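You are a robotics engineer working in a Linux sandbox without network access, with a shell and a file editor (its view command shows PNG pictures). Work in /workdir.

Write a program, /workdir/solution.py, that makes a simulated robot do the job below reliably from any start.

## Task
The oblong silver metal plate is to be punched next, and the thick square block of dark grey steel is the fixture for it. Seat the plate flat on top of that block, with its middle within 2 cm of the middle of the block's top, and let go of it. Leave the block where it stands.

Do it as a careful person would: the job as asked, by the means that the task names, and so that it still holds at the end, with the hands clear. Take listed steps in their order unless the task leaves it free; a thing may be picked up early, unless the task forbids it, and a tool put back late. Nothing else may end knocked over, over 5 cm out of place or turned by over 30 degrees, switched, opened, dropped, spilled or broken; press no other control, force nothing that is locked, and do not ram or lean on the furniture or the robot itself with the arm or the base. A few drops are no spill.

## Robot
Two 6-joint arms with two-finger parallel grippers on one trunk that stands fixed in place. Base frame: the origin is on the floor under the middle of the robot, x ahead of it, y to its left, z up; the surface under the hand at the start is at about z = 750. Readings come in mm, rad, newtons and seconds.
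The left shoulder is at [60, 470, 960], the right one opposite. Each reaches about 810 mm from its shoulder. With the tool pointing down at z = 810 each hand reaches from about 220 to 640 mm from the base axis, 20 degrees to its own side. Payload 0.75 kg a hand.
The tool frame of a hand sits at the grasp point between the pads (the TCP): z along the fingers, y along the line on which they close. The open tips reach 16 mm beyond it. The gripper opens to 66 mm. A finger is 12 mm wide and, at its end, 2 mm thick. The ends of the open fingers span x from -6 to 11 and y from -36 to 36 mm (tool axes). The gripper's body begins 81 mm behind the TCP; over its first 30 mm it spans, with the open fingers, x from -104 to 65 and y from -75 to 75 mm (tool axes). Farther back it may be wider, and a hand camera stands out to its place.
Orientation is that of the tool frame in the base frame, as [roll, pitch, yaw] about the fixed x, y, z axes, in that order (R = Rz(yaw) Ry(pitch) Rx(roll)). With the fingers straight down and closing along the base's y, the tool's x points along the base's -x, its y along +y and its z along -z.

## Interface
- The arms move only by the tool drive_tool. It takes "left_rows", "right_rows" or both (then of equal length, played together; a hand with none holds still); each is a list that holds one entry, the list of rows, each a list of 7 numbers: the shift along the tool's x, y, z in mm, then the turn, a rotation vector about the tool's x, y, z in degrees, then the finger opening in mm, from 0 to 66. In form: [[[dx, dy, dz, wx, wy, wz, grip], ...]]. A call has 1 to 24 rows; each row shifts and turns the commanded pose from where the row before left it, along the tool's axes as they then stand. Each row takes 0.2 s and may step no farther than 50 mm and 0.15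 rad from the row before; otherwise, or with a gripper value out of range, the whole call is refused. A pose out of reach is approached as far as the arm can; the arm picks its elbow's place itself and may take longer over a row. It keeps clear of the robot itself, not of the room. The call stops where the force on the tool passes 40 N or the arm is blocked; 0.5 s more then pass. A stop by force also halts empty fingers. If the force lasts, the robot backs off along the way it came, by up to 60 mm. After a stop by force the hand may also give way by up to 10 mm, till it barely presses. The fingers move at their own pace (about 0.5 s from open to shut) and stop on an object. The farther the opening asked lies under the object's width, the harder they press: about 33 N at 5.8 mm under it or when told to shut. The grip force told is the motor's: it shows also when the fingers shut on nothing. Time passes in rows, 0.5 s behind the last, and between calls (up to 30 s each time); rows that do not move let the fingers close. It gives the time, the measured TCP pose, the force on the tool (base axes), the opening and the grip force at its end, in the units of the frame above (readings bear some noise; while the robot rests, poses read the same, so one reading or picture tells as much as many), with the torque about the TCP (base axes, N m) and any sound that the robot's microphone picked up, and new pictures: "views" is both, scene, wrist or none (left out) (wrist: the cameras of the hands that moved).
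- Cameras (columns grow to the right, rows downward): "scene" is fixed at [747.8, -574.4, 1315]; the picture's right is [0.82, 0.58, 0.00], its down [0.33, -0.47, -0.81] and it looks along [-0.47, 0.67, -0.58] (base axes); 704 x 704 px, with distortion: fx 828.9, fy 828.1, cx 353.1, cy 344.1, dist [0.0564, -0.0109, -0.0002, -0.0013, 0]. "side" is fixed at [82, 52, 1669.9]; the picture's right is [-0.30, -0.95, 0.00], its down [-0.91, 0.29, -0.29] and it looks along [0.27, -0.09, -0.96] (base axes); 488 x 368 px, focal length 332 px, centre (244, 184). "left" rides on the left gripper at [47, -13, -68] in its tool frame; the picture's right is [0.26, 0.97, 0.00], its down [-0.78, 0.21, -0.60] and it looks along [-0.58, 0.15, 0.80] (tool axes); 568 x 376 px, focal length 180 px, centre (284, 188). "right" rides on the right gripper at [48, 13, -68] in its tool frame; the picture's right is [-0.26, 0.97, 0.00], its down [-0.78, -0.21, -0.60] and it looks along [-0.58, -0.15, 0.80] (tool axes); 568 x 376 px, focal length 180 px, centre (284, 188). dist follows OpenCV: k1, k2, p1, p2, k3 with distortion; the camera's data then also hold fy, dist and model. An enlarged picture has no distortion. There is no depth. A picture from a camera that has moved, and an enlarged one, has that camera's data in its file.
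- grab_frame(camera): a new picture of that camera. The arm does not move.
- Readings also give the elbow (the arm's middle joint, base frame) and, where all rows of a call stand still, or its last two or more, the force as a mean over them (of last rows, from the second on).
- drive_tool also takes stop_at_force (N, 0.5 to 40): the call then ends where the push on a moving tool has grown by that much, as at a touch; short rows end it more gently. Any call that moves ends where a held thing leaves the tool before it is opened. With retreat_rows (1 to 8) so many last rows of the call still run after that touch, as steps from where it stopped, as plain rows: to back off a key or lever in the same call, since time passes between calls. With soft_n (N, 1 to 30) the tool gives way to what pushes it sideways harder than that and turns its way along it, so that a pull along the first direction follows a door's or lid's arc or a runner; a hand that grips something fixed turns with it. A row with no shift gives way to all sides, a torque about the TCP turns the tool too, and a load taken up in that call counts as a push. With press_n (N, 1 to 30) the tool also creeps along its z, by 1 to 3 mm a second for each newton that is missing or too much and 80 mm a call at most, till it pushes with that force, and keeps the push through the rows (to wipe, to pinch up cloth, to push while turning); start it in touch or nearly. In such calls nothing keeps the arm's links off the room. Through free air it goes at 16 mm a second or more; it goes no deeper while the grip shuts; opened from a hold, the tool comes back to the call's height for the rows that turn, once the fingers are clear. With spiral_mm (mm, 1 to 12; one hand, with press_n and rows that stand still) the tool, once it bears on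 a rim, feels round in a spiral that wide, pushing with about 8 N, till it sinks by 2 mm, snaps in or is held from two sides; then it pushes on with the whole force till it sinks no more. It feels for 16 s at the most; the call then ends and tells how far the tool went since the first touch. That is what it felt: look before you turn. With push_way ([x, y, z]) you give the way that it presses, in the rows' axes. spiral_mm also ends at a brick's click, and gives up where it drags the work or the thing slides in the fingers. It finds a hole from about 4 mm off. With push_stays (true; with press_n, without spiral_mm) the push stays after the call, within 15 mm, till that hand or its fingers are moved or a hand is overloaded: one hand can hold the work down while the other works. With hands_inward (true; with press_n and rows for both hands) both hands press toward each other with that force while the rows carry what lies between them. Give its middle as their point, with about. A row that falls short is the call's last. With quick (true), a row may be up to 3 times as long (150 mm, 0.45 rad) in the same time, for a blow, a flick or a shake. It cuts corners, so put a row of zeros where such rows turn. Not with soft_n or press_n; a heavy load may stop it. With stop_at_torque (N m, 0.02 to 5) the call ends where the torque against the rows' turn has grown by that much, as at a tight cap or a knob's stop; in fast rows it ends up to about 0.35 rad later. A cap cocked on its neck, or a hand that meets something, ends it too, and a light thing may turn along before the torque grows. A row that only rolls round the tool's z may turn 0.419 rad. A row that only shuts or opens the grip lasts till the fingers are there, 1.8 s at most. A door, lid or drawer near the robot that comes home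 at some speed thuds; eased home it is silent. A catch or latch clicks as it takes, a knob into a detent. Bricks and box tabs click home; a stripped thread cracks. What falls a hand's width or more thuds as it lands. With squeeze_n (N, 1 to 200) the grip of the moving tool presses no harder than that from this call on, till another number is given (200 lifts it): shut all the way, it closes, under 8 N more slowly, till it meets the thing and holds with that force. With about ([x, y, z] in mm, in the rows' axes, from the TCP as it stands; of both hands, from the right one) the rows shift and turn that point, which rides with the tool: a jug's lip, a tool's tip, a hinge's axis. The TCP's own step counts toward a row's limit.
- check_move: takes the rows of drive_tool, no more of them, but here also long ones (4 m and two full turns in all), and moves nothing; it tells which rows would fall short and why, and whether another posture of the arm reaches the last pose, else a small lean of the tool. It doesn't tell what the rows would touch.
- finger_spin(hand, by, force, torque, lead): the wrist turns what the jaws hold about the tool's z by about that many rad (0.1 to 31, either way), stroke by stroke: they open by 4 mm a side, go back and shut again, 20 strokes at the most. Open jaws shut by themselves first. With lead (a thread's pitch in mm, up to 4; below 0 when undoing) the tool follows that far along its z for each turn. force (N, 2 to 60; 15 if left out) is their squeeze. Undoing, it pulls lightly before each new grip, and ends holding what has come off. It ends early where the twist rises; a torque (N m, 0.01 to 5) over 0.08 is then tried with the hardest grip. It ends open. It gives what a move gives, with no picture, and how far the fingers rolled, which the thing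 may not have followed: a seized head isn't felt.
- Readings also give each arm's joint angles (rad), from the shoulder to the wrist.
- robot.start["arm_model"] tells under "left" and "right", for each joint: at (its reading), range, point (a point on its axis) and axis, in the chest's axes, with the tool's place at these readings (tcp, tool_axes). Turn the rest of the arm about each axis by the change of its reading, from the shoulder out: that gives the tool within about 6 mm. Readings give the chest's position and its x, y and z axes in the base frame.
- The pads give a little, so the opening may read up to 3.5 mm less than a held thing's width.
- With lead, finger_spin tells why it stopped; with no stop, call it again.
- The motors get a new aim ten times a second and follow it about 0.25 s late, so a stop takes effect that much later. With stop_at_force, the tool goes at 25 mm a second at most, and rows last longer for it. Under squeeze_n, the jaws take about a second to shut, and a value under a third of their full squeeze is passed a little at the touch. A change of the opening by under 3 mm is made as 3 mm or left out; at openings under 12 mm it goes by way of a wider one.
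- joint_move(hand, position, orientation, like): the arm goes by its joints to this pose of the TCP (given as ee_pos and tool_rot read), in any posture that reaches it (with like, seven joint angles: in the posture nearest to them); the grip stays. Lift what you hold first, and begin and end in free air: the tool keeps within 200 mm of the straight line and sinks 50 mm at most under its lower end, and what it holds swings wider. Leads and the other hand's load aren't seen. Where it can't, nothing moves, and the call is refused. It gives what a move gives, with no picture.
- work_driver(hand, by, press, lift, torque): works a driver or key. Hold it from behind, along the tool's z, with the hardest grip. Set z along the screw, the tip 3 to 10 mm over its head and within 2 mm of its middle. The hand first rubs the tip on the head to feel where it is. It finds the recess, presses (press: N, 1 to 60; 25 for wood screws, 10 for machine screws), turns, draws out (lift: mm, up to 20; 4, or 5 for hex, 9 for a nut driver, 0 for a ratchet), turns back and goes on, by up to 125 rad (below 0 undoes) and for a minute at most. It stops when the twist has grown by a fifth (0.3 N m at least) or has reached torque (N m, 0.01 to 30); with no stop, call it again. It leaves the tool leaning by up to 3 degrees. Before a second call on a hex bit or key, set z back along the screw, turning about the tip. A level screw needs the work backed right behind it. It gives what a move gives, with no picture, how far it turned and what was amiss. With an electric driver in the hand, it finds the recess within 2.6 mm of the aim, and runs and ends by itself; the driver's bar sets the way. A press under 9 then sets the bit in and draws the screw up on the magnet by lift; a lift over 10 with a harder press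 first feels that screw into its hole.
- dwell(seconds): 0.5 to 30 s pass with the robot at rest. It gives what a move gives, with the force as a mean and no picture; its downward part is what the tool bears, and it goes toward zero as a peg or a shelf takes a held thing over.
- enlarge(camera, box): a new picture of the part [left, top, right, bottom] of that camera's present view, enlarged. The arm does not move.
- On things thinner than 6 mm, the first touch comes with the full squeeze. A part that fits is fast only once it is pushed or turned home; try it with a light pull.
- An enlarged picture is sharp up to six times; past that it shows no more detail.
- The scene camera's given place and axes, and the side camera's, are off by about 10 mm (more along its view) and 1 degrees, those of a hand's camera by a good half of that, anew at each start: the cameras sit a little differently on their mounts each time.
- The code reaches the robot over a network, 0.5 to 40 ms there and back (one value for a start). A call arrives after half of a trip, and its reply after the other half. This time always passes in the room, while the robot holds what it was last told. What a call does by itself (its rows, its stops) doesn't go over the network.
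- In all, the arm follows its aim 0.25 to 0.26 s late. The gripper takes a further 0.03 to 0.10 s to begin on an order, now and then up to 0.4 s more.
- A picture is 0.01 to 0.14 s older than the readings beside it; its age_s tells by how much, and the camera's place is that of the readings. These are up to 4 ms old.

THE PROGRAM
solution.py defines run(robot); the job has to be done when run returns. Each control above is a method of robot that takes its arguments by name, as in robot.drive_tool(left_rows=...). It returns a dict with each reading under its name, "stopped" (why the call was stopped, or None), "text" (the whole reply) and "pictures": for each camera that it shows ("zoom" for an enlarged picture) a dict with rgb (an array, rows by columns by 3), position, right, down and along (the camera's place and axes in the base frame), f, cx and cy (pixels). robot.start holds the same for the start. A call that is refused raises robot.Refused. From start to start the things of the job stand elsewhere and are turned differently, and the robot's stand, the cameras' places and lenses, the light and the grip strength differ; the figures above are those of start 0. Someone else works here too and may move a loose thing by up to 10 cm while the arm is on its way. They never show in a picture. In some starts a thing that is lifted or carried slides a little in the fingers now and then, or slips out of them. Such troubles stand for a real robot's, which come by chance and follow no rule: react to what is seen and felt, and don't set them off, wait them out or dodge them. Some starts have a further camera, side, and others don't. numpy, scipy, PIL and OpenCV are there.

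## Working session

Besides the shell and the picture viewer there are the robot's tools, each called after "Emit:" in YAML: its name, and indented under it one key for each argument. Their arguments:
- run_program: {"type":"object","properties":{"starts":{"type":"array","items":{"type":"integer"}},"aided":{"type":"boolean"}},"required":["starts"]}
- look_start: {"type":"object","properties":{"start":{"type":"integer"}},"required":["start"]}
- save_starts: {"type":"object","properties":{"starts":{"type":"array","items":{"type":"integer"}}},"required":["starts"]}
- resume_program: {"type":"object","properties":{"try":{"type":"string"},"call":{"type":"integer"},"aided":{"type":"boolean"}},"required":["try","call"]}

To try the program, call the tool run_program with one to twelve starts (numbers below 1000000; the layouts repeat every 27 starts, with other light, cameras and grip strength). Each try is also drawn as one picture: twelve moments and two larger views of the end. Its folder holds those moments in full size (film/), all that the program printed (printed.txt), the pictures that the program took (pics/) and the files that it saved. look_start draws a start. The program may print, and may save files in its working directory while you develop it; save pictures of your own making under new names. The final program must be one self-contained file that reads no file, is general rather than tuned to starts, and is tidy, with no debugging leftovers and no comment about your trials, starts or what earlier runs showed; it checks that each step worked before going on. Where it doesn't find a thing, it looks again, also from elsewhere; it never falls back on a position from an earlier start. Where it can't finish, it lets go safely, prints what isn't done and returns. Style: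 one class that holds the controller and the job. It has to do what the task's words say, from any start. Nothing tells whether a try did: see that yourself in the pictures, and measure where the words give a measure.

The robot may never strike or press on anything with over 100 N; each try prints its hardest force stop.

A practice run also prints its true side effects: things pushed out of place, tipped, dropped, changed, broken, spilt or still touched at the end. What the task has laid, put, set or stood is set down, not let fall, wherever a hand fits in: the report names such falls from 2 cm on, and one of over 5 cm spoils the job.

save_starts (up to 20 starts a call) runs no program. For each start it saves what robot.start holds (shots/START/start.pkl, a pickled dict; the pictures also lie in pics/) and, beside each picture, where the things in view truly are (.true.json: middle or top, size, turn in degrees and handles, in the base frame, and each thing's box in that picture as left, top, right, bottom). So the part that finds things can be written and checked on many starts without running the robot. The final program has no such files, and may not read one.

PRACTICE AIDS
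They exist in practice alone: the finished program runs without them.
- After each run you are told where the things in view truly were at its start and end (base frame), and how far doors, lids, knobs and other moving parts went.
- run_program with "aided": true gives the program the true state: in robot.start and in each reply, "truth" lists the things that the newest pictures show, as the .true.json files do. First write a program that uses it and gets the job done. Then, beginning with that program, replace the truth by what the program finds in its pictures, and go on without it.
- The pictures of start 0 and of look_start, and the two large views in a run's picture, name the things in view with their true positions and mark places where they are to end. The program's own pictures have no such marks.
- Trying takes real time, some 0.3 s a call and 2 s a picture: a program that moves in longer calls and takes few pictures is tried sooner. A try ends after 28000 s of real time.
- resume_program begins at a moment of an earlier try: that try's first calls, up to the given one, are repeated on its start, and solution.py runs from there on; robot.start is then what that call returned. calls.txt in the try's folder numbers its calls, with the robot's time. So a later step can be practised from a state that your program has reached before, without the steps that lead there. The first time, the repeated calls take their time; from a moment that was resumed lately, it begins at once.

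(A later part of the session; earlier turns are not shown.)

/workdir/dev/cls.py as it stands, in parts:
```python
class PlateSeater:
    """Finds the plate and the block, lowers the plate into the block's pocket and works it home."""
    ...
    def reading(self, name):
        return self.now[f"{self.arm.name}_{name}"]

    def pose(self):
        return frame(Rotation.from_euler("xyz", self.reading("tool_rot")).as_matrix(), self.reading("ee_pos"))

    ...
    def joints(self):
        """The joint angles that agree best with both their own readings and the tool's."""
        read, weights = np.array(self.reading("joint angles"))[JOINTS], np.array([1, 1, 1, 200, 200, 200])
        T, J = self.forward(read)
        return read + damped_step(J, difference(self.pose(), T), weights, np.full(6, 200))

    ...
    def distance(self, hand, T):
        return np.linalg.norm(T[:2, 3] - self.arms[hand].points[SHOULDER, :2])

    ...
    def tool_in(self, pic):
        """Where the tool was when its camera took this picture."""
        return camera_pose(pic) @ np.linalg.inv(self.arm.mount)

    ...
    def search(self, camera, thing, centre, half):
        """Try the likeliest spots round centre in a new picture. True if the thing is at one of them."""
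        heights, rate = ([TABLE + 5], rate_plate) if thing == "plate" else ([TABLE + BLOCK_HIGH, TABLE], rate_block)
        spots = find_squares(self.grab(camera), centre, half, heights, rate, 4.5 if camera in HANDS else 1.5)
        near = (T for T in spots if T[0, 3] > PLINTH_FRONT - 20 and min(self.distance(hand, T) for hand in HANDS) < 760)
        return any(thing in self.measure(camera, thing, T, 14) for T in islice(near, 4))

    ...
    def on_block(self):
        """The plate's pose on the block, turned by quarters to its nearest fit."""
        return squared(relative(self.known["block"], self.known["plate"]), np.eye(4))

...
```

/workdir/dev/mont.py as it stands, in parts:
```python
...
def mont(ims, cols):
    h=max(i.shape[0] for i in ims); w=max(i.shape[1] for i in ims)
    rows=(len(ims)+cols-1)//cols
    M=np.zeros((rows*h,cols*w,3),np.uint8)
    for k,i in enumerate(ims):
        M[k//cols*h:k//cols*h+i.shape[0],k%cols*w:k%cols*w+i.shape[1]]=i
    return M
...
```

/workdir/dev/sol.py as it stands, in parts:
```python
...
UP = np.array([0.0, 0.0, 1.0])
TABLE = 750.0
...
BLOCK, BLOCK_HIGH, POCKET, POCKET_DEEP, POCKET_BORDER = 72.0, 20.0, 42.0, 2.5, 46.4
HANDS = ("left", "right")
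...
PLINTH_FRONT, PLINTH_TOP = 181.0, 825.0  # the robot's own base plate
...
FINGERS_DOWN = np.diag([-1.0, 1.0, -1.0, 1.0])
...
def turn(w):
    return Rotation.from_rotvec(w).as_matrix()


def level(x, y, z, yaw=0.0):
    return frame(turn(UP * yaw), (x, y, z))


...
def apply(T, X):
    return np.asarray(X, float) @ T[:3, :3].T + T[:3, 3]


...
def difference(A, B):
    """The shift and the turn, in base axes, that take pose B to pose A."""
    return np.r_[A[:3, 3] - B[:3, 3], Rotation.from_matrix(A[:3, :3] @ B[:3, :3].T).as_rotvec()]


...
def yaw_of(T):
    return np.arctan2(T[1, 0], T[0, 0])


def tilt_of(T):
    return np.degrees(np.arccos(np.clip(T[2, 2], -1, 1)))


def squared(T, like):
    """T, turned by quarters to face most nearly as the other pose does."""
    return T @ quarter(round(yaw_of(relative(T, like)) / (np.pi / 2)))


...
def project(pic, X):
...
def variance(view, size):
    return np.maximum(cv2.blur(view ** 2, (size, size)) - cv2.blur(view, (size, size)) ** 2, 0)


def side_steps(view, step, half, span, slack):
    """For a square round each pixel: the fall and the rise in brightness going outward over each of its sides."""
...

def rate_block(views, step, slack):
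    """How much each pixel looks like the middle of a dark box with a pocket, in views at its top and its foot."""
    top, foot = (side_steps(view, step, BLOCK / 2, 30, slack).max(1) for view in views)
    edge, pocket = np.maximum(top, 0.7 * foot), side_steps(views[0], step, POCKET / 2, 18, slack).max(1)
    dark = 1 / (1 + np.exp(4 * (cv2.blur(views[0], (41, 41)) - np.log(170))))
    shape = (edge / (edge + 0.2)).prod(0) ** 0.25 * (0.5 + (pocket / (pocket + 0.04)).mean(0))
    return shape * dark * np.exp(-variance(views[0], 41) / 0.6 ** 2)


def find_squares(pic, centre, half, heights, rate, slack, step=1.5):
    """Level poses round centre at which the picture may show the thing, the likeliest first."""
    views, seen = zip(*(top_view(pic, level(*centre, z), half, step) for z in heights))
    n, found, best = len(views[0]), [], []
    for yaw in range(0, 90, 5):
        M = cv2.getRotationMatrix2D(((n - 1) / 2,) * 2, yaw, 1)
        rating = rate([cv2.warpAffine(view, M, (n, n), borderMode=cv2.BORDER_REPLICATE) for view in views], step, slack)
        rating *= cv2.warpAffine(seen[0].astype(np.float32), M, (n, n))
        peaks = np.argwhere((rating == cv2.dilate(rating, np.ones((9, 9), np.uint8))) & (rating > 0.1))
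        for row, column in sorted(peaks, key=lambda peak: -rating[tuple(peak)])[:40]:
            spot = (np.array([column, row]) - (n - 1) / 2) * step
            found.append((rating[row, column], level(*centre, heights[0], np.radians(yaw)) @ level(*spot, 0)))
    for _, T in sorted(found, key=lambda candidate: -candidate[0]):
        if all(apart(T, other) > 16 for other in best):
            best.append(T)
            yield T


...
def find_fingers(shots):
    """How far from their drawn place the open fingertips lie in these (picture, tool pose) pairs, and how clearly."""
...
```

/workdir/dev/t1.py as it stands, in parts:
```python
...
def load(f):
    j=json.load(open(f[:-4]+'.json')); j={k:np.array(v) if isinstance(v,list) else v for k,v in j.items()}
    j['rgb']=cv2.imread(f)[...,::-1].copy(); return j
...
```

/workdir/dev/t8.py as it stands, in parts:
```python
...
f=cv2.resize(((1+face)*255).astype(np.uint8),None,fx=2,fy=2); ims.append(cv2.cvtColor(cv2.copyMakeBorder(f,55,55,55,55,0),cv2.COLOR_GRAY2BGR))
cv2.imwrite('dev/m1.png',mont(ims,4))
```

```bash
cd /workdir; cat > dev/t13.py <<'E'
import pickle,json,glob,time,sys
exec(open('dev/sol.py').read()+open('dev/cls.py').read())
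np.set_printoptions(precision=1, suppress=True, linewidth=200)
class R: pass
for s in range(0,40):
    r=R(); r.start=pickle.load(open(f'shots/{s}/start.pkl','rb'))
    th={t['name']:t for t in json.load(open(f'shots/{s}/pics/000_scene.true.json'))['things']}
    c=PlateSeater(r); line=f'{s:2d}'; t=time.time()
    for cam in ('scene','side'):
      for thing,name in (('plate','oblong blank backup plate'),('block','steel punching block')):
        heights, rate = ([TABLE + 5], rate_plate) if thing == "plate" else ([TABLE + BLOCK_HIGH, TABLE], rate_block)
        spots=find_squares(r.start['pictures'][cam],(450,0),620,heights,rate,1.5)
        near=list(islice((T for T in spots if T[0, 3] > PLINTH_FRONT - 20 and min(c.distance(h, T) for h in HANDS) < 760),8))
        d=[np.linalg.norm(T[:2,3]-th[name]['centre'][:2]) for T in near]; k=int(np.argmin(d))
        line+=f' | {k} {d[k]:3.0f}'
    line+=f' t {time.time()-t:.1f}'; t=time.time()
    for h in HANDS:
        sh,sc=find_fingers(c.arms[h].shots); line+=f' {sh} {sc:.2f}'
    print(line,f'{time.time()-t:.1f}',flush=True)
E
python3 dev/t13.py
```

```text
 0 | 0  14 | 1   9 | 0   2 | 0   7 t 6.9 [ 1.4  3.4 -0.2] 0.51 [ 4.2  0.8 -3.4] 0.43 0.5
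 1 | 0  13 | 0  13 | 1  10 | 0   7 t 6.2 [-1.8 -1.2  8. ] 0.72 [-0.8 -5.   2. ] 0.42 0.5
 2 | 0  18 | 0  21 | 0   7 | 1 240 t 6.2 [-2.  -0.2  3. ] 0.58 [-8.8 -0.6  2.6] 0.54 0.5
 3 | 1  16 | 0  13 | 1  23 | 0  21 t 6.3 [  6.    8.  -10.6] 0.46 [ 6.  -3.8  1.4] 0.54 0.5
 4 | 0  33 | 0  19 | 1   5 | 3 314 t 6.0 [ 7.8 -4.6 -0.6] 0.66 [ 6.2  0.6 -3.6] 0.52 0.5
 5 | 0  12 | 1   8 | 0   9 | 0   7 t 6.2 [5.6 7.4 4.2] 0.75 [ 4.2 -3.6  3.2] 0.56 0.5
 6 | 1  18 | 0  13 | 1   5 | 7 329 t 6.6 [-7.4  9.4 14.6] 0.47 [ 2.6 -5.8  4.8] 0.66 0.5
 7 | 0  18 | 1  10 | 0  18 | 0  10 t 6.1 [-1.2 -1.  -2.2] 0.50 [ 6.  -1.4  2. ] 0.41 0.6
 8 | 0   3 | 0  12 | 0  12 | 0  13 t 6.9 [-7.4  3.8  5.8] 0.52 [ 7.8 -1.  -3. ] 0.69 0.5
 9 | 0  11 | 0  11 | 0   6 | 1   7 t 6.5 [ 1.2  2.8 10. ] 0.56 [-0.8 -5.6 -8.4] 0.53 0.5
10 | 0  11 | 1   7 | 0   9 | 0   9 t 7.0 [ 8.2  0.4 -5.4] 0.75 [-2.4 -3.2 11.6] 0.68 0.6
11 | 1  50 | 1 183 | 1   2 | 0   1 t 6.5 [-3.4  0.8  0. ] 0.53 [9.2 0.6 0.2] 0.64 0.5
12 | 0  13 | 0  23 | 0  24 | 0  20 t 5.4 [ 8.8 -4.  -2.8] 0.66 [-3.8 -4.2  7.6] 0.49 0.3
13 | 1  39 | 2 210 | 0  11 | 2 184 t 3.1 [ 7.6  1.  -3.4] 0.52 [ 0.2 11.   3.8] 0.51 0.3
14 | 0   4 | 0   8 | 0  11 | 0   8 t 3.0 [ 6.  -1.  -9.4] 0.63 [ 4.8  2.4 -1.4] 0.76 0.3
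15 | 0   7 | 0  13 | 0   2 | 0   4 t 3.0 [  6.4   2.2 -11. ] 0.56 [ 6.2 -0.8 -4. ] 0.48 0.3
16 | 0  15 | 0  18 | 0  15 | 0  16 t 2.8 [ 4.2 -0.2  0. ] 0.55 [12.6 -3.2  3.4] 0.54 0.3
17 | 0  15 | 3   3 | 0   2 | 1   2 t 2.9 [6.8 4.8 0.6] 0.41 [ 7.6  7.6 -5.2] 0.78 0.3
18 | 0  12 | 2  11 | 0  11 | 0 265 t 3.2 [ 5.4 -6.8 -3.4] 0.61 [ 2.8  4.4 -3.8] 0.65 0.3
19 | 0   3 | 2   9 | 0  10 | 1 217 t 6.5 [3.  1.4 3. ] 0.52 [ 0.4  5.  -4. ] 0.66 0.5
20 | 0   8 | 0  23 | 0  16 | 4 138 t 6.8 [1.6 4.  1.2] 0.45 [ 3.  -3.8  8.8] 0.41 0.6
21 | 0   3 | 0   7 | 0   4 | 0   3 t 6.6 [ 0.8  2.4 -8. ] 0.68 [-0.4 -2.   4.6] 0.45 0.5
22 | 1  17 | 0  17 | 0   5 | 0   5 t 6.9 [  6.6  -7.4 -13.8] 0.73 [ 1.8  3.  -1.6] 0.45 0.6
23 | 0  15 | 0  14 | 1  21 | 0  20 t 7.1 [-1.8  1.8 -4.8] 0.72 [-7.2 -2.2  9. ] 0.46 0.4
24 | 0   8 | 6 258 | 0  10 | 1   8 t 7.1 [-5.8  4.6  2.4] 0.45 [ 9.8  3.2 -2.8] 0.49 0.7
25 | 0  20 | 2  15 | 0  20 | 0  23 t 7.1 [-0.6  3.8  3.4] 0.43 [ 0.2 -0.4  1. ] 0.57 0.5
26 | 0   8 | 0  16 | 0   5 | 0  58 t 7.1 [ 1.8 -3.8 -3.6] 0.75 [ 6.2 -9.8  3.6] 0.75 0.7
27 | 0   8 | 0   5 | 0  15 | 0   9 t 6.4 [ 5.8 -1.6  6. ] 0.55 [ 0.  -3.8  6.8] 0.40 0.6
28 | 0  12 | 0  10 | 0   5 | 0   4 t 6.6 [ 5.  -3.8 -4.6] 0.74 [  4.  -15.    7.8] 0.53 0.6
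29 | 0   5 | 0   5 | 0   7 | 0   3 t 7.4 [ 10.2   5.  -12.8] 0.63 [11.6  5.  -4.4] 0.48 0.6
30 | 0  13 | 6  14 | 1   8 | 0  12 t 6.5 [ 2.4  1.8 -1.8] 0.51 [ 3.2 -3.4  7.4] 0.51 0.6
31 | 1  24 | 3 344 | 0   8 | 0   8 t 6.5 [12.  10.6 14.6] 0.42 [ 3.4 -4.8  1.2] 0.44 0.5
32 | 0  21 | 7  17 | 0  10 | 7 210 t 6.9 [ 4.   2.  -3.6] 0.70 [ 5.8 -4.  -4.4] 0.55 0.7
33 | 0  19 | 0  25 | 0  11 | 2 335 t 6.8 [ 3.  -4.2 -9.6] 0.56 [ 5.2 -0.2 -2.4] 0.63 0.7
34 | 1  37 | 0  23 | 0  12 | 0  10 t 6.6 [ 3.2 -4.   0.6] 0.58 [1.2 5.6 6. ] 0.71 0.7
35 | 1  11 | 0  16 | 0  28 | 4  29 t 7.6 [-11.4  -7.   13.2] 0.47 [ 4.2 -8.8 -1.2] 0.71 0.6
36 | 0  11 | 4 262 | 0   6 | 0   5 t 6.8 [ 6.6 -7.2 -8. ] 0.66 [ 4.8 -0.6  1.8] 0.42 0.6
37 | 0  13 | 1  12 | 0   5 | 0   5 t 6.5 [  2.    1.4 -10.2] 0.73 [-6.6  0.8  6.6] 0.52 0.6
38 | 0   9 | 0  16 | 0  19 | 0  18 t 7.2 [ 9.4 -0.4 -4.4] 0.57 [ 7.2 -2.4 -1.6] 0.47 0.6
39 | 0  28 | 0  27 | 0   4 | 0   2 t 7.5 [-0.6  1.4 -1.2] 0.50 [ 1.6  0.2 -6. ] 0.47 0.6
```

```bash
cd /workdir; cat > dev/t14.py <<'E'
import pickle,json,glob,time,sys
exec(open('dev/sol.py').read()+open('dev/cls.py').read())
sys.path.insert(0,'dev'); from mont import mont
class R: pass
ims=[]
for s in map(int,sys.argv[1:]):
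    r=R(); r.start=pickle.load(open(f'shots/{s}/start.pkl','rb'))
    c=PlateSeater(r); pic=r.start['pictures']['scene']
    spots=find_squares(pic,(450,0),620,[770,750],rate_block,1.5)
    near=list(islice((T for T in spots if T[0, 3] > PLINTH_FRONT - 20 and min(c.distance(h, T) for h in HANDS) < 760),8))
    im=np.ascontiguousarray(pic['rgb'][...,::-1])
    for k,T in enumerate(near):
        uv=project(pic,apply(T,[[36,36,0],[36,-36,0],[-36,-36,0],[-36,36,0]])).astype(np.int32)
        cv2.polylines(im,[uv],True,(0,255,0),1); cv2.putText(im,str(k),tuple(map(int,uv.mean(0))),0,0.7,(0,255,255),2)
    cv2.putText(im,str(s),(5,25),0,0.9,(0,255,255),2)
    ims.append(cv2.resize(im,None,fx=.7,fy=.7,interpolation=cv2.INTER_AREA))
cv2.imwrite('dev/m1.png',mont(ims,3))
E
python3 dev/t14.py 11 13 24 31 36 30; grep -n "def block_candidates" -A28 dev/vis.py
```

```text
217:def block_candidates(pic, centre, half, z, slack=1.5, count=8):
218-    step = 1.5
219-
220-    def score(views):
221-        top, foot = (side_steps(v, step, BLOCK / 2, 30, slack).max(1) for v in views)
222-        pocket = side_steps(views[0], step, 21.5, 18, slack).max(1)
223-        rim = cv2.blur(views[0] ** 2, (41, 41)) - cv2.blur(views[0], (41, 41)) ** 2
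224-        outer = np.maximum(top, 0.7 * foot)
225-        return (outer / (outer + 0.2)).prod(0) ** 0.25 * (0.5 + (pocket / (pocket + 0.04)).mean(0)) * np.exp(-np.maximum(rim, 0) / 0.6 ** 2)
226-
227-    return square_candidates(pic, centre, half, step, [z, z - BLOCK_HIGH], score, count)
228-
229-
230-def finger_outline(opening):
231-    """Points just inside and just outside the outline of both fingertips, in the tool's frame."""
232-    inner, outer = [], []
233-    for side in (1, -1):
234-        near, far = np.array([5, side * opening / 2, 16]), np.array([-5, side * opening / 2, 16])
235-        for start, run, out, count in ((near, far - near, (0, -side, 0), 8),
236-                                       (near + [0, 2 * side, 0], np.array([0.21, 0.43 * side, -1]) * 18, (1, 0, 0.3), 8),
237-                                       (far, np.array([-0.37, 0.1 * side, -1]) * 18, (0, -side, 0), 8)):
238-            for s in np.linspace(0.08, 0.92, count):
239-                inner.append(start + s * run - 0.5 * np.array(out))
240-                outer.append(start + s * run + 0.5 * np.array(out))
241-    return np.array(inner), np.array(outer)
242-
243-
244-def finger_shift(pic, tool, opening):
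245-    """How far from their drawn place (tool axes) the hand's camera sees the fingertips, and how clearly."""
```

View /workdir/dev/m1.png

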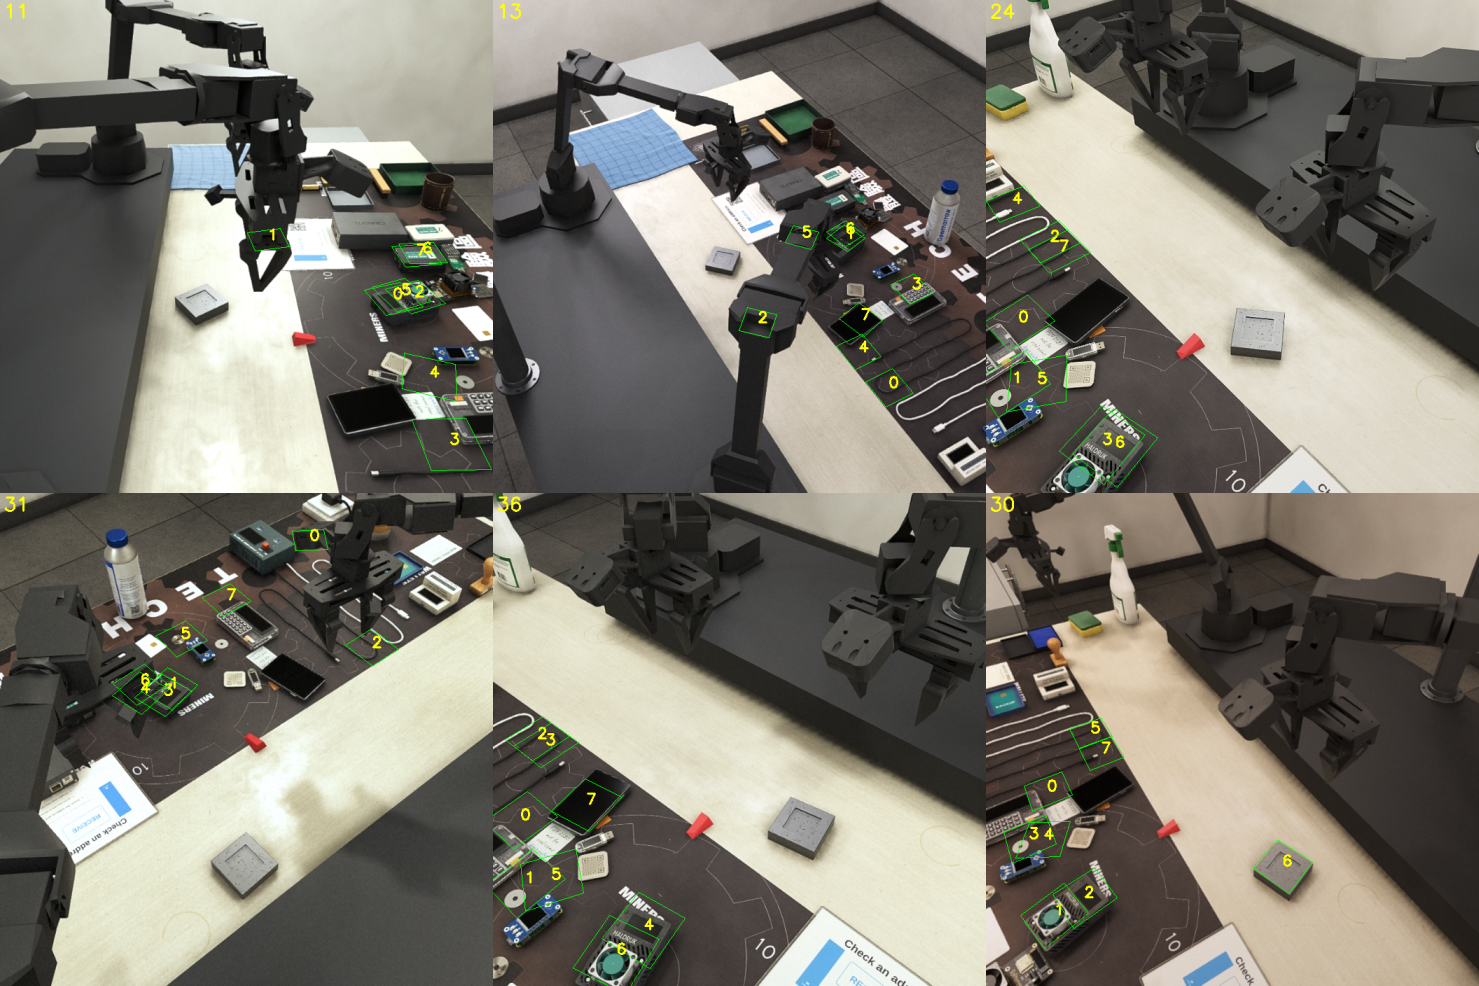

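```bash
cd /workdir; cat > dev/t15.py <<'E'
import pickle,json,glob,time,sys
exec(open('dev/sol.py').read()+open('dev/cls.py').read())
cv2.setNumThreads(1)
def mk(v,fall,ps):
    def rate(views, step, slack):
        top, foot = (side_steps(view, step, BLOCK / 2, 30, slack) for view in views)
        top,foot=(np.maximum(fall*s[:,0],s[:,1]) for s in (top,foot))
        edge, pocket = np.maximum(top, 0.7 * foot), side_steps(views[0], step, POCKET / 2, 18, slack).max(1)
        return (edge / (edge + 0.2)).prod(0) ** 0.25 * (0.5 + (pocket / (pocket + ps)).mean(0)) * np.exp(-variance(views[0], 41) / v ** 2)
    return rate
V=[mk(.6,1,.04),mk(.4,.5,.04),mk(.3,.5,.02)]
for s in range(int(sys.argv[1]),40,2):
    st=pickle.load(open(f'shots/{s}/start.pkl','rb'))
    th={t['name']:t for t in json.load(open(f'shots/{s}/pics/000_scene.true.json'))['things']}
    line=f'{s:2d}'
    for cam in ('scene','side'):
      line+=' |'
      for rate in V:
        spots=find_squares(st['pictures'][cam],(450,0),450,[770,750],rate,1.5)
        near=list(islice((T for T in spots if T[0, 3] > PLINTH_FRONT - 20 and min(np.hypot(T[0,3]-60,abs(T[1,3])-470),9e9) < 760),8))
        d=[np.linalg.norm(T[:2,3]-th['steel punching block']['centre'][:2]) for T in near]; k=int(np.argmin(d))
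        line+=f' {k}' if d[k]<55 else ' -'
    print(line,flush=True)
E
(python3 dev/t15.py 0 > /tmp/a.txt & python3 dev/t15.py 1 > /tmp/b.txt; wait); paste /tmp/a.txt /tmp/b.txt
```

```text
 0 | 2 4 2 | 0 0 0	 1 | 0 0 0 | 0 0 0
 2 | 0 0 0 | - - -	 3 | 0 0 0 | 0 0 0
 4 | 1 1 2 | 0 0 0	 5 | 1 1 1 | 0 0 0
 6 | 7 0 0 | - 4 0	 7 | 2 1 1 | 0 0 0
 8 | 0 0 0 | 0 0 0	 9 | 0 0 0 | 0 0 0
10 | 1 1 1 | 0 0 0	11 | 1 5 3 | 0 0 0
12 | 0 0 0 | 0 0 0	13 | 0 0 0 | 0 0 0
14 | 0 0 0 | 0 0 0	15 | 0 0 0 | 0 0 0
16 | 0 0 0 | 0 0 0	17 | 2 0 0 | 0 0 0
18 | 1 1 1 | - 3 1	19 | 2 0 0 | 1 0 0
20 | 0 0 0 | 2 0 0	21 | 0 0 0 | 0 0 0
22 | 0 0 0 | 0 0 0	23 | 0 0 0 | 0 0 0
24 | 0 0 0 | 0 0 0	25 | 2 1 0 | 0 0 0
26 | 0 0 0 | - - -	27 | 0 0 0 | 0 0 0
28 | 0 0 0 | 0 0 0	29 | 0 0 0 | 0 0 0
30 | 0 4 0 | 0 0 0	31 | 0 0 0 | 0 0 0
32 | 2 2 0 | 0 0 0	33 | 0 0 0 | 4 0 0
34 | 0 0 0 | 0 0 0	35 | 0 0 0 | 2 0 0
36 | 0 0 0 | 0 0 0	37 | 1 2 1 | 0 0 0
38 | 0 0 0 | 0 0 0	39 | 0 0 0 | 0 0 0
```

```bash
cd /workdir; python3 - <<'E'
s=open('dev/sol.py').read()
a=s.index('def rate_block'); b=s.index('def find_squares')
s=s[:a]+'''def rate_block(views, step, slack):
    """How much each pixel looks like the middle of an even, darker box with a pocket, in views at its top and its foot."""
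    sides = np.maximum(side_steps(views[0], step, BLOCK / 2, 30, slack), 0.7 * side_steps(views[1], step, BLOCK / 2, 30, slack))
    edge, pocket = np.maximum(0.5 * sides[:, 0], sides[:, 1]), side_steps(views[0], step, POCKET / 2, 18, slack).max(1)
    shape = (edge / (edge + 0.2)).prod(0) ** 0.25 * (0.5 + (pocket / (pocket + 0.02)).mean(0))
    return shape * (0.2 + np.exp(-variance(views[0], 41) / 0.3 ** 2))


'''+s[b:]
open('dev/sol.py','w').write(s)
c=open('dev/cls.py').read()
c=c.replace("islice(near, 4)","islice(near, 6)")
open('dev/cls.py','w').write(c)
E
cat > dev/dbg.py <<'E'


import pickle, time, traceback
np.set_printoptions(precision=1, suppress=True, linewidth=220)
LOG, TRUTH, VERBOSE = [], {}, True
def eul(T): return np.degrees(Rotation.from_matrix(T[:3, :3]).as_euler('ZYX'))
class Spy:
    def __init__(s, robot): s.r = robot; s.n = 0; s.t = 0; s.note(robot.start)
    def note(s, o):
        for t in o.get('truth', []): TRUTH[t['name']] = t
        s.t = o.get('time', s.t)
    def __getattr__(s, name):
        f = getattr(s.r, name)
        if name in ('start', 'Refused'): return f
        def g(**k):
            o = f(**k); s.n += 1; s.note(o); return o
        return g
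def tp():
    if not TRUTH: return ''
    t = TRUTH.get('oblong blank backup plate'); b = TRUTH.get('steel punching block')
    return f"TRUE {t['centre']} {t['yaw']} {t['tilt']} B {b['centre'][:2]} {b['yaw']}" if t and b else ''
def wrap(name, after=None, before=False):
    f = getattr(PlateSeater, name)
    def g(s, *a, **k):
        if before: print(f'[{s.robot.n} {s.robot.t:.0f}s] == {name}', *[x for x in a if isinstance(x, str)], s.arm.name)
        r = f(s, *a, **k)
        if after: after(s, r, *a, **k)
        return r
    setattr(PlateSeater, name, g)
for n in 'locate inspect pick carry lower work_home set_aside withdraw'.split(): wrap(n, before=True)
def a_zoom(s, pic, cam, T, radius): LOG.append(dict(tag=str(s.robot.n), cam=cam, pic=pic, guess=T, radius=radius, known=dict(s.known), truth=dict(TRUTH)))
wrap('zoom', a_zoom)
def a_grab(s, pic, cam): LOG.append(dict(tag=str(s.robot.n), cam=cam, pic=pic, grab=True, tool=s.tool_in(pic) if cam in HANDS else None, known=dict(s.known), truth=dict(TRUTH)))
wrap('grab', a_grab)
def a_measure(s, seen, cam, thing, guess, wide):
    line = f'  see#{s.robot.n} {cam} {thing}'
    if not seen: line += f' NONE at {guess[:3, 3]}'
    elif len(seen) == 2: D = s.on_block(); line += f' B {seen["block"][:3, 3]} {eul(seen["block"])} rel {D[:3, 3]} {eul(D)}'
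    else:
        for n, T in seen.items(): line += f' {n[0].upper()} {T[:3, 3]} {eul(T)}'
    if s.held is not None: line += f' tip {apply(np.linalg.inv(squared(s.held, FINGERS_DOWN)), s.arm.tip)}'
    print(line, tp())
wrap('measure', a_measure)
def a_move(s, r, T):
    e = difference(s.pose(), T)
    if VERBOSE: print('  move', T[:3, 3].round(), 'lean', round(tilt_of(T @ FINGERS_DOWN)), 'miss', e[:3], np.degrees(e[3:]), 'lag', ((s.arm.aim - s.joints()) * 1e3).round().astype(int), 'F', s.reading('ft_force'))
wrap('move', a_move)
_creep = PlateSeater.creep
def creep(s, T, point, tol, *a):
    n = s.robot.n; r = _creep(s, T, point, tol, *a)
    e = difference(T @ level(*point), s.pose() @ level(*point))
    if VERBOSE: print('  creep', s.robot.n - n, r, 'left', e[:3] @ turn(UP * yaw_of(T @ FINGERS_DOWN)), np.degrees(e[3:]), 'lag', ((s.arm.aim - s.joints()) * 1e3).round().astype(int), 'F', s.reading('ft_force'))
    return r
PlateSeater.creep = creep
wrap('set_grip', lambda s, r, o: o < 60 and print('  grip', o, s.reading('opening'), s.reading('finger_force')))
wrap('press', lambda s, r, o: print('  press', o, s.reading('ft_force')))
_ff = find_fingers
def find_fingers(shots):
    r = _ff(shots); print('  fingers', r[0], round(r[1], 2), 'singles', *[f'{a} {b:.2f}' for a, b in (_ff([x]) for x in shots)]); return r
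def run(robot):
    spy = Spy(robot)
    try: PlateSeater(spy).run()
    except Exception: traceback.print_exc(); print(traceback.format_exc())
    finally:
        print('calls', spy.n, 'time', spy.t); pickle.dump(LOG, open('log.pkl', 'wb'))
E
cat dev/sol.py dev/cls.py dev/dbg.py > solution.py; python3 -c "import solution"
```

```text
(no output)
```

Emit:
run_program:
  starts: [0]
  aided: true

```text
start 0: the program ran to its end; ended at 94 s after 93 calls; force stops 0; side effects: none; picture: runs/010_start0/film.png
truly, at the start (base frame, mm): oblong blank backup plate middle [583.0, -148.0, 753.0], turned 143.0 degrees; punching block seat top [259.0, 98.0, 767.0], turned -58.0 degrees; steel punching block middle [259.0, 98.0, 760.0], turned -148.0 degrees; laminated guide board middle [507.0, 230.0, 752.0], turned 180.0 degrees; touchscreen wallet side button middle [481.0, -207.0, 757.0], slid to -0.0 (shut 0.0, open 0.0); red display wedge middle [444.0, -85.0, 759.0], turned -180.0 degrees; black touchscreen wallet middle [516.0, -237.0, 756.0], turned -169.0 degrees; orange opening pick middle [527.0, -204.0, 751.0], turned 176.0 degrees; clear usb dongle middle [558.0, -177.0, 755.0], turned 69.0 degrees; round power plug middle [510.0, -335.0, 755.0], turned 90.0 degrees; grey node computer middle [637.0, 243.0, 772.0], turned 178.0 degrees; cased miner middle [640.0, -12.0, 772.0], turned -165.0 degrees; cased miner fan middle [661.0, -5.0, 784.0], turned to 0.0 degrees (shut 0.0, open 360.0); handwritten note card middle [595.0, -229.0, 751.0], turned -176.0 degrees; black computer lid middle [717.0, 131.0, 774.0], turned -180.0 degrees; signer select button middle [659.0, -138.0, 769.0], slid to -0.0 (shut 0.0, open 0.0)
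truly, at the end (base frame, mm): oblong blank backup plate middle [259.0, 99.0, 770.0], turned 122.0 degrees; punching block seat top [259.0, 99.0, 767.0], turned -58.0 degrees; centre punch tip middle [473.0, 495.0, 758.0], slid to -0.0 (shut 0.0, open 12.0); white charging plug middle [511.0, -535.0, 754.0], turned 90.0 degrees; automatic centre punch middle [533.0, 495.0, 758.0], turned 180.0 degrees; chip card reader middle [500.0, -616.0, 771.0], turned -180.0 degrees; round power plug middle [510.0, -335.0, 755.0], turned 90.0 degrees; microfibre cloth middle [316.0, 669.0, 753.0], its own corners [[145.0, 833.0, 753.0], [154.0, 509.0, 754.0], [477.0, 512.0, 754.0], [468.0, 835.0, 755.0]], 100% lying open; white charging lead middle [622.0, -489.0, 753.0]; spare washer middle [609.0, 534.0, 754.0], turned -95.0 degrees; round power lead middle [622.0, -381.0, 753.0]; spare washer middle [609.0, 566.0, 754.0], turned -146.0 degrees; rubber stamp middle [460.0, -730.0, 790.0], turned -90.0 degrees; black touchscreen wallet middle [516.0, -237.0, 756.0], turned -169.0 degrees; grey plate tray middle [640.0, 435.0, 757.0], turned 180.0 degrees; spare washer middle [640.0, 534.0, 754.0], turned -112.0 degrees
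truly, parts that move: touchscreen wallet side button slides from 0 (shut) to 0 (open) mm: -0 at the start, -0 to -0 on the way, -0 at the end; cased miner fan turns from 0 (shut) to 360 (open) degrees: 0 at the start, 0 to 0 on the way, 0 at the end; signer select button slides from 0 (shut) to 0 (open) mm: -0 at the start, -0 to -0 on the way, -0 at the end; centre punch tip slides from 0 (shut) to 12 (open) mm: -0 at the start, -0 to -0 on the way, -0 at the end; wallet on key slides from 0 (shut) to 1 (open) mm: -0 at the start, -0 to -0 on the way, -0 at the end; wallet f key slides from 0 (shut) to 1 (open) mm: -0 at the start, -0 to -0 on the way, -0 at the end; wallet ok key slides from 0 (shut) to 1 (open) mm: -0 at the start, -0 to -0 on the way, -0 at the end; wallet down key slides from 0 (shut) to 1 (open) mm: -0 at the start, -0 to -0 on the way, -0 at the end
-1.3] tip [-0.8  0.1 -2.8] TRUE [254.0, 93.0, 796.0] 122.0 5 B [259.0, 98.0] -148.0
[34 40s] == lower right
  move [254. 100. 802.] lean 21 miss [ 2.  -0.7 -0.4] [-0.4 -0.5  0.2] lag [ -1   5   9  14 -10  -2] F [0.4, 5.4, 5.0]
  see#36 right block B [255.  102.2 773.1] [33.1 -1.5  1.2] rel [-3.1 -1.8 16.2] [ 0.3  5.7 -0.2] tip [-0.8  0.1 -2.9] TRUE [257.0, 94.0, 784.0] 123.0 5 B [259.0, 98.0] -148.0
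  creep 4 False left [-0.5  0.1  1. ] [-0.5  0.2 -0.1] lag [  0   3   3  13 -12   1] F [-2.4, -8.2, 4.7]
  see#41 right block B [255.  102.  772.9] [33.  -1.1  0.7] rel [-1.9 -0.3  9.8] [0.4 5.2 0.9] tip [-0.8  0.1 -2.9] TRUE [257.0, 96.0, 777.0] 123.0 5 B [259.0, 98.0] -148.0
  creep 0 False left [-0.5  0.  -0.9] [-1.1  0.3 -0.3] lag [  0   3   3  13 -12   1] F [-2.4, -8.2, 4.7]
  see#42 right block B [254.9 102.  773. ] [33.  -1.1  0.8] rel [-1.8 -0.3  9.7] [0.3 5.1 0.8] tip [-0.8  0.1 -2.9] TRUE [257.0, 96.0, 777.0] 123.0 5 B [259.0, 98.0] -148.0
  creep 8 True left [-1.1 -0.2 -4.7] [-0.9  0.4 -0.2] lag [ 1 12 -2 23  6 -7] F [-1.7, -11.9, 4.9]
  creep 8 True left [ 0.1 -1.  -4.6] [-0.6  0.2 -0.1] lag [-4 21  1 13 -6 -4] F [-5.6, -15.2, 12.0]
  see#59 right block B [255.4 102.7 772.8] [33.1 -1.1  0.4] rel [0.5 0.7 4.8] [0.2 5.5 0.8] tip [-0.8  0.1 -2.8] TRUE [259.0, 99.0, 772.0] 122.0 5 B [259.0, 99.0] -148.0
  grip 52 52.4 0.0
[61 60s] == work_home right
  move [252.  99. 831.] lean 16 miss [-0.2 -3.  -8.2] [-1.1 -0.2  0.2] lag [ -3 -38 -12  13   3  -4] F [-1.0, -2.6, -8.7]
  see#64 right block B [256.4 102.8 772.9] [33.  -1.1  0.6] rel [0.3 0.8 3.2] [-0.1  3.5 -0. ] TRUE [259.0, 99.0, 771.0] 122.0 3 B [259.0, 99.0] -148.0
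  grip 0 0.0 25.2
  move [254. 101. 799.] lean 16 miss [ 1.3 -1.3 -0.4] [-0.6 -0.4 -0.2] lag [ -3   2  16  14 -21  -1] F [-0.8, -1.7, 4.1]
  creep 11 True left [-1.3 -0.4 -7.9] [-0.6  0.1  0.4] lag [ 5 25 11 21 -2 -5] F [-2.8, -14.2, 11.7]
  press 4 [6.5, 17.7, 16.2]
  creep 8 False left [ 1.5 -0.8  0. ] [-0.1  0.1  0.2] lag [ -5  38  12  20 -12  -9] F [-7.6, -24.1, 16.0]
  move [253.  99. 831.] lean 16 miss [ 2.6 -1.9 -4.3] [-0.5 -0.7 -0.1] lag [  0 -33 -10  21   7 -11] F [2.0, 6.1, -7.5]
  see#90 right block B [256.4 103.1 772.7] [33.  -1.1  0.5] rel [0.2 0.9 1.9] [-0.1  0.1  0. ] TRUE [259.0, 99.0, 770.0] 122.0 0 B [259.0, 99.0] -148.0
[90 85s] == withdraw right
  move [ 399. -471.  997.] lean 0 miss [-0.8  2.4  1.2] [ 1.1 -0.3  0.1] lag [  2  13  -8 -16   4   7] F [-14.2, 1.1, -6.7]
The plate is seated in the block.
calls 93 time 93.8
```

```bash
cd /workdir; head -32 runs/010_start0/printed.txt
```

```text
[0 0s] == locate plate right
  see#2 scene plate P [ 574.3 -149.8  763.3] [142.6  -0.4   0.1] TRUE [583.0, -148.0, 753.0] 143.0 0 B [259.0, 98.0] -148.0
[2 0s] == locate block right
  see#4 scene block B [252.6  95.1 785.4] [31.7  0.3  0.6] TRUE [583.0, -148.0, 753.0] 143.0 0 B [259.0, 98.0] -148.0
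  move [ 395.  470. 1001.] lean 0 miss [-1.   0.2  0.5] [-0.8 -0.5  0.1] lag [  7 -19  -2 -14   2   7] F [15.4, -1.4, 3.4]
[5 8s] == inspect block right
  move [211.  69. 886.] lean 25 miss [ 1.6 -1.1 -0.6] [-0.4 -0.6 -0.1] lag [  1   5  -5  10 -12  -2] F [-2.7, -19.8, 1.7]
  see#8 right block B [255.3 105.1 774. ] [33.  -1.3  0.6] TRUE [583.0, -148.0, 753.0] 143.0 0 B [259.0, 98.0] -148.0
[8 12s] == inspect plate right
  move [ 551. -180.  875.] lean 20 miss [-1.5  0.5  0.7] [ 0.1 -0.   0.1] lag [ -4  12 -11   2  -3  -4] F [-18.2, -8.1, 1.0]
  see#11 right plate NONE at [ 597.4 -224.6  755. ] TRUE [583.0, -148.0, 753.0] 143.0 0 B [259.0, 98.0] -148.0
  see#12 right plate P [ 582.6 -146.1  756.4] [143.4   0.4  -0. ] TRUE [583.0, -148.0, 753.0] 143.0 0 B [259.0, 98.0] -148.0
  fingers [ 4.2  0.8 -3.8] 0.55 singles [ 4.2  0.8 -3.4] 0.43 [ 4.2  0.8 -4. ] 0.70 [ 4.2  0.8 -3.8] 0.51
[12 18s] == pick right
  grip 56 56.0 0.1
  move [ 571. -162.  812.] lean 25 miss [-0.7  0.5  1.4] [ 0.2 -0.1  0. ] lag [ 1 11 -8  0 -6 -1] F [-14.5, -9.0, 4.2]
  see#15 right plate P [ 581.4 -145.8  756.7] [143.6   0.3   0. ] TRUE [583.0, -148.0, 753.0] 143.0 0 B [259.0, 98.0] -148.0
  move [ 581. -147.  782.] lean 25 miss [ 0.  -0.   1.4] [ 0.3 -0.   0. ] lag [  3  11  -8 -10  -5   9] F [-16.4, -10.7, 5.5]
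  see#17 right plate P [ 581.3 -145.8  757. ] [143.6   0.3  -0. ] TRUE [583.0, -148.0, 753.0] 143.0 0 B [259.0, 98.0] -148.0
  creep 6 False left [-1.1  0.  -1.4] [0.1 0.2 0.1] lag [-3 10  2  4  0 -9] F [-4.6, -1.8, 5.2]
  creep 6 True left [-2.1  1.2 -5.9] [-0.4  0.4  0.2] lag [ -3  19   7   1 -12  -9] F [-5.6, -2.6, 12.3]
  grip 0 39.3 33.0
  see#32 right plate P [ 591.9 -142.9  789.6] [143.8   1.3  -2.7] tip [-0.8  0.1 -2.9] TRUE [594.0, -145.0, 785.0] 143.0 3 B [259.0, 98.0] -148.0
[32 35s] == carry right
  move [250. 101. 814.] lean 21 miss [ 2.3 -2.1 -1.6] [-0.3 -0.6 -0. ] lag [  3   7 -11  10   4  -2] F [-4.8, -25.4, 2.2]
  see#34 right block B [255.2 102.4 773.2] [33.2 -1.5  1.4] rel [-6.2 -0.5 27.8] [-0.2  5.9 -1.3] tip [-0.8  0.1 -2.8] TRUE [254.0, 93.0, 796.0] 122.0 5 B [259.0, 98.0] -148.0
[34 40s] == lower right
  move [254. 100. 802.] lean 21 miss [ 2.  -0.7 -0.4] [-0.4 -0.5  0.2] lag [ -1   5   9  14 -10  -2] F [0.4, 5.4, 5.0]
  see#36 right block B [255.  102.2 773.1] [33.1 -1.5  1.2] rel [-3.1 -1.8 16.2] [ 0.3  5.7 -0.2] tip [-0.8  0.1 -2.9] TRUE [257.0, 94.0, 784.0] 123.0 5 B [259.0, 98.0] -148.0
  creep 4 False left [-0.5  0.1  1. ] [-0.5  0.2 -0.1] lag [  0   3   3  13 -12   1] F [-2.4, -8.2, 4.7]
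  see#41 right block B [255.  102.  772.9] [33.  -1.1  0.7] rel [-1.9 -0.3  9.8] [0.4 5.2 0.9] tip [-0.8  0.1 -2.9] TRUE [257.0, 96.0, 777.0] 123.0 5 B [259.0, 98.0] -148.0
  creep 0 False left [-0.5  0.  -0.9] [-1.1  0.3 -0.3] lag [  0   3   3  13 -12   1] F [-2.4, -8.2, 4.7]
```

View /workdir/runs/010_start0/film.png

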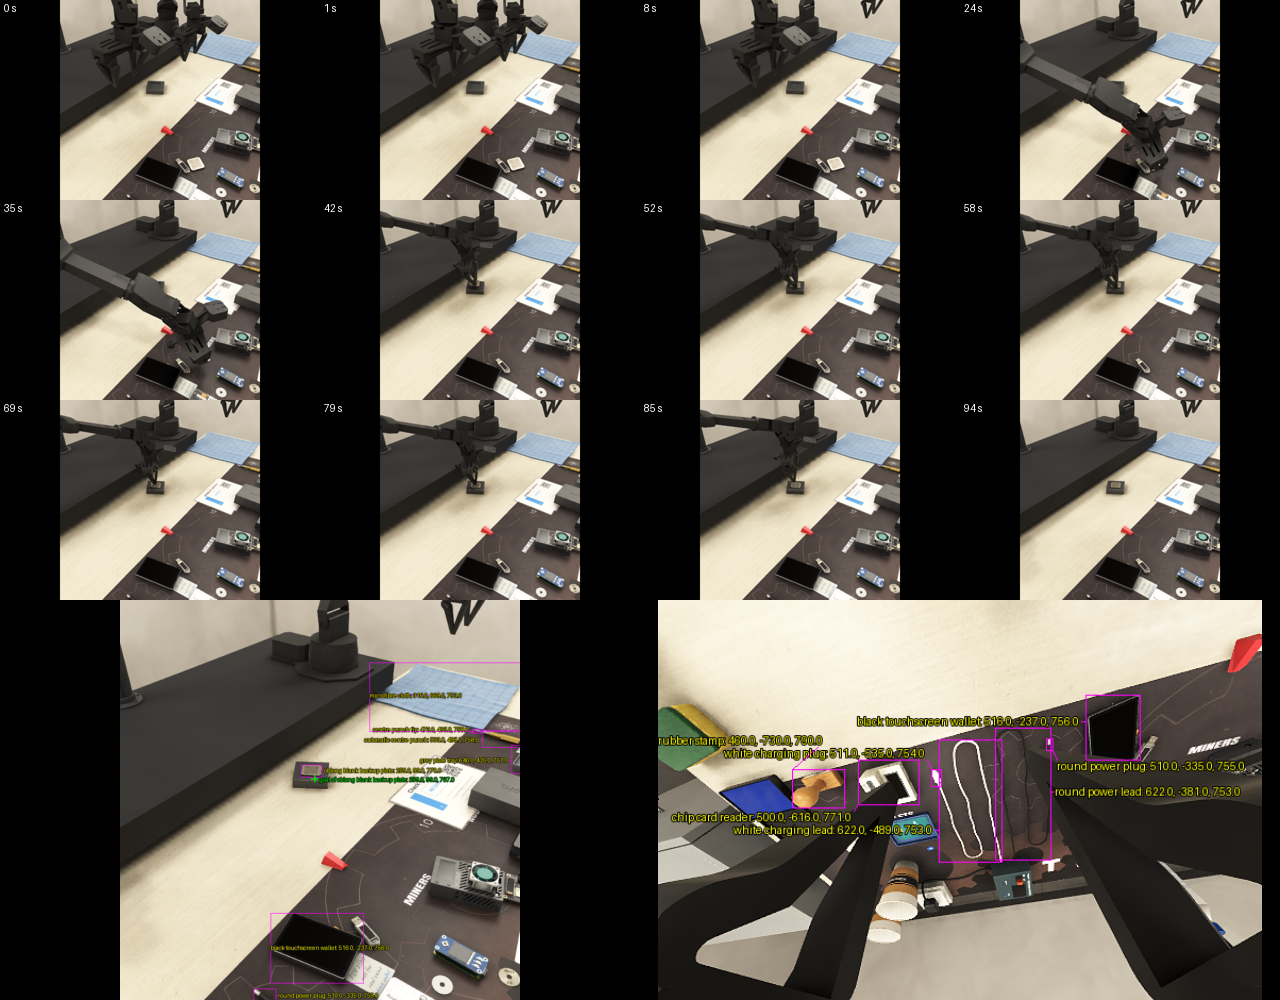

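```bash
cd /workdir; python3 - <<'E'
d=open('dev/dbg.py').read()
d=d.replace("def eul(T)","""import builtins
TRACE = []
def print(*a):
    line = ' '.join(map(str, a)); TRACE.append(line)
    if line[:1] not in ' [': builtins.print(line)
def eul(T)""",1)
d=d.replace("pickle.dump(LOG, open('log.pkl', 'wb'))","pickle.dump(LOG, open('log.pkl', 'wb')); open('trace.txt', 'w').write('\\n'.join(TRACE) + '\\n')")
open('dev/dbg.py','w').write(d)
E
cat dev/sol.py dev/cls.py dev/dbg.py > solution.py; python3 -c "import solution"
```

```text
(no output)
```

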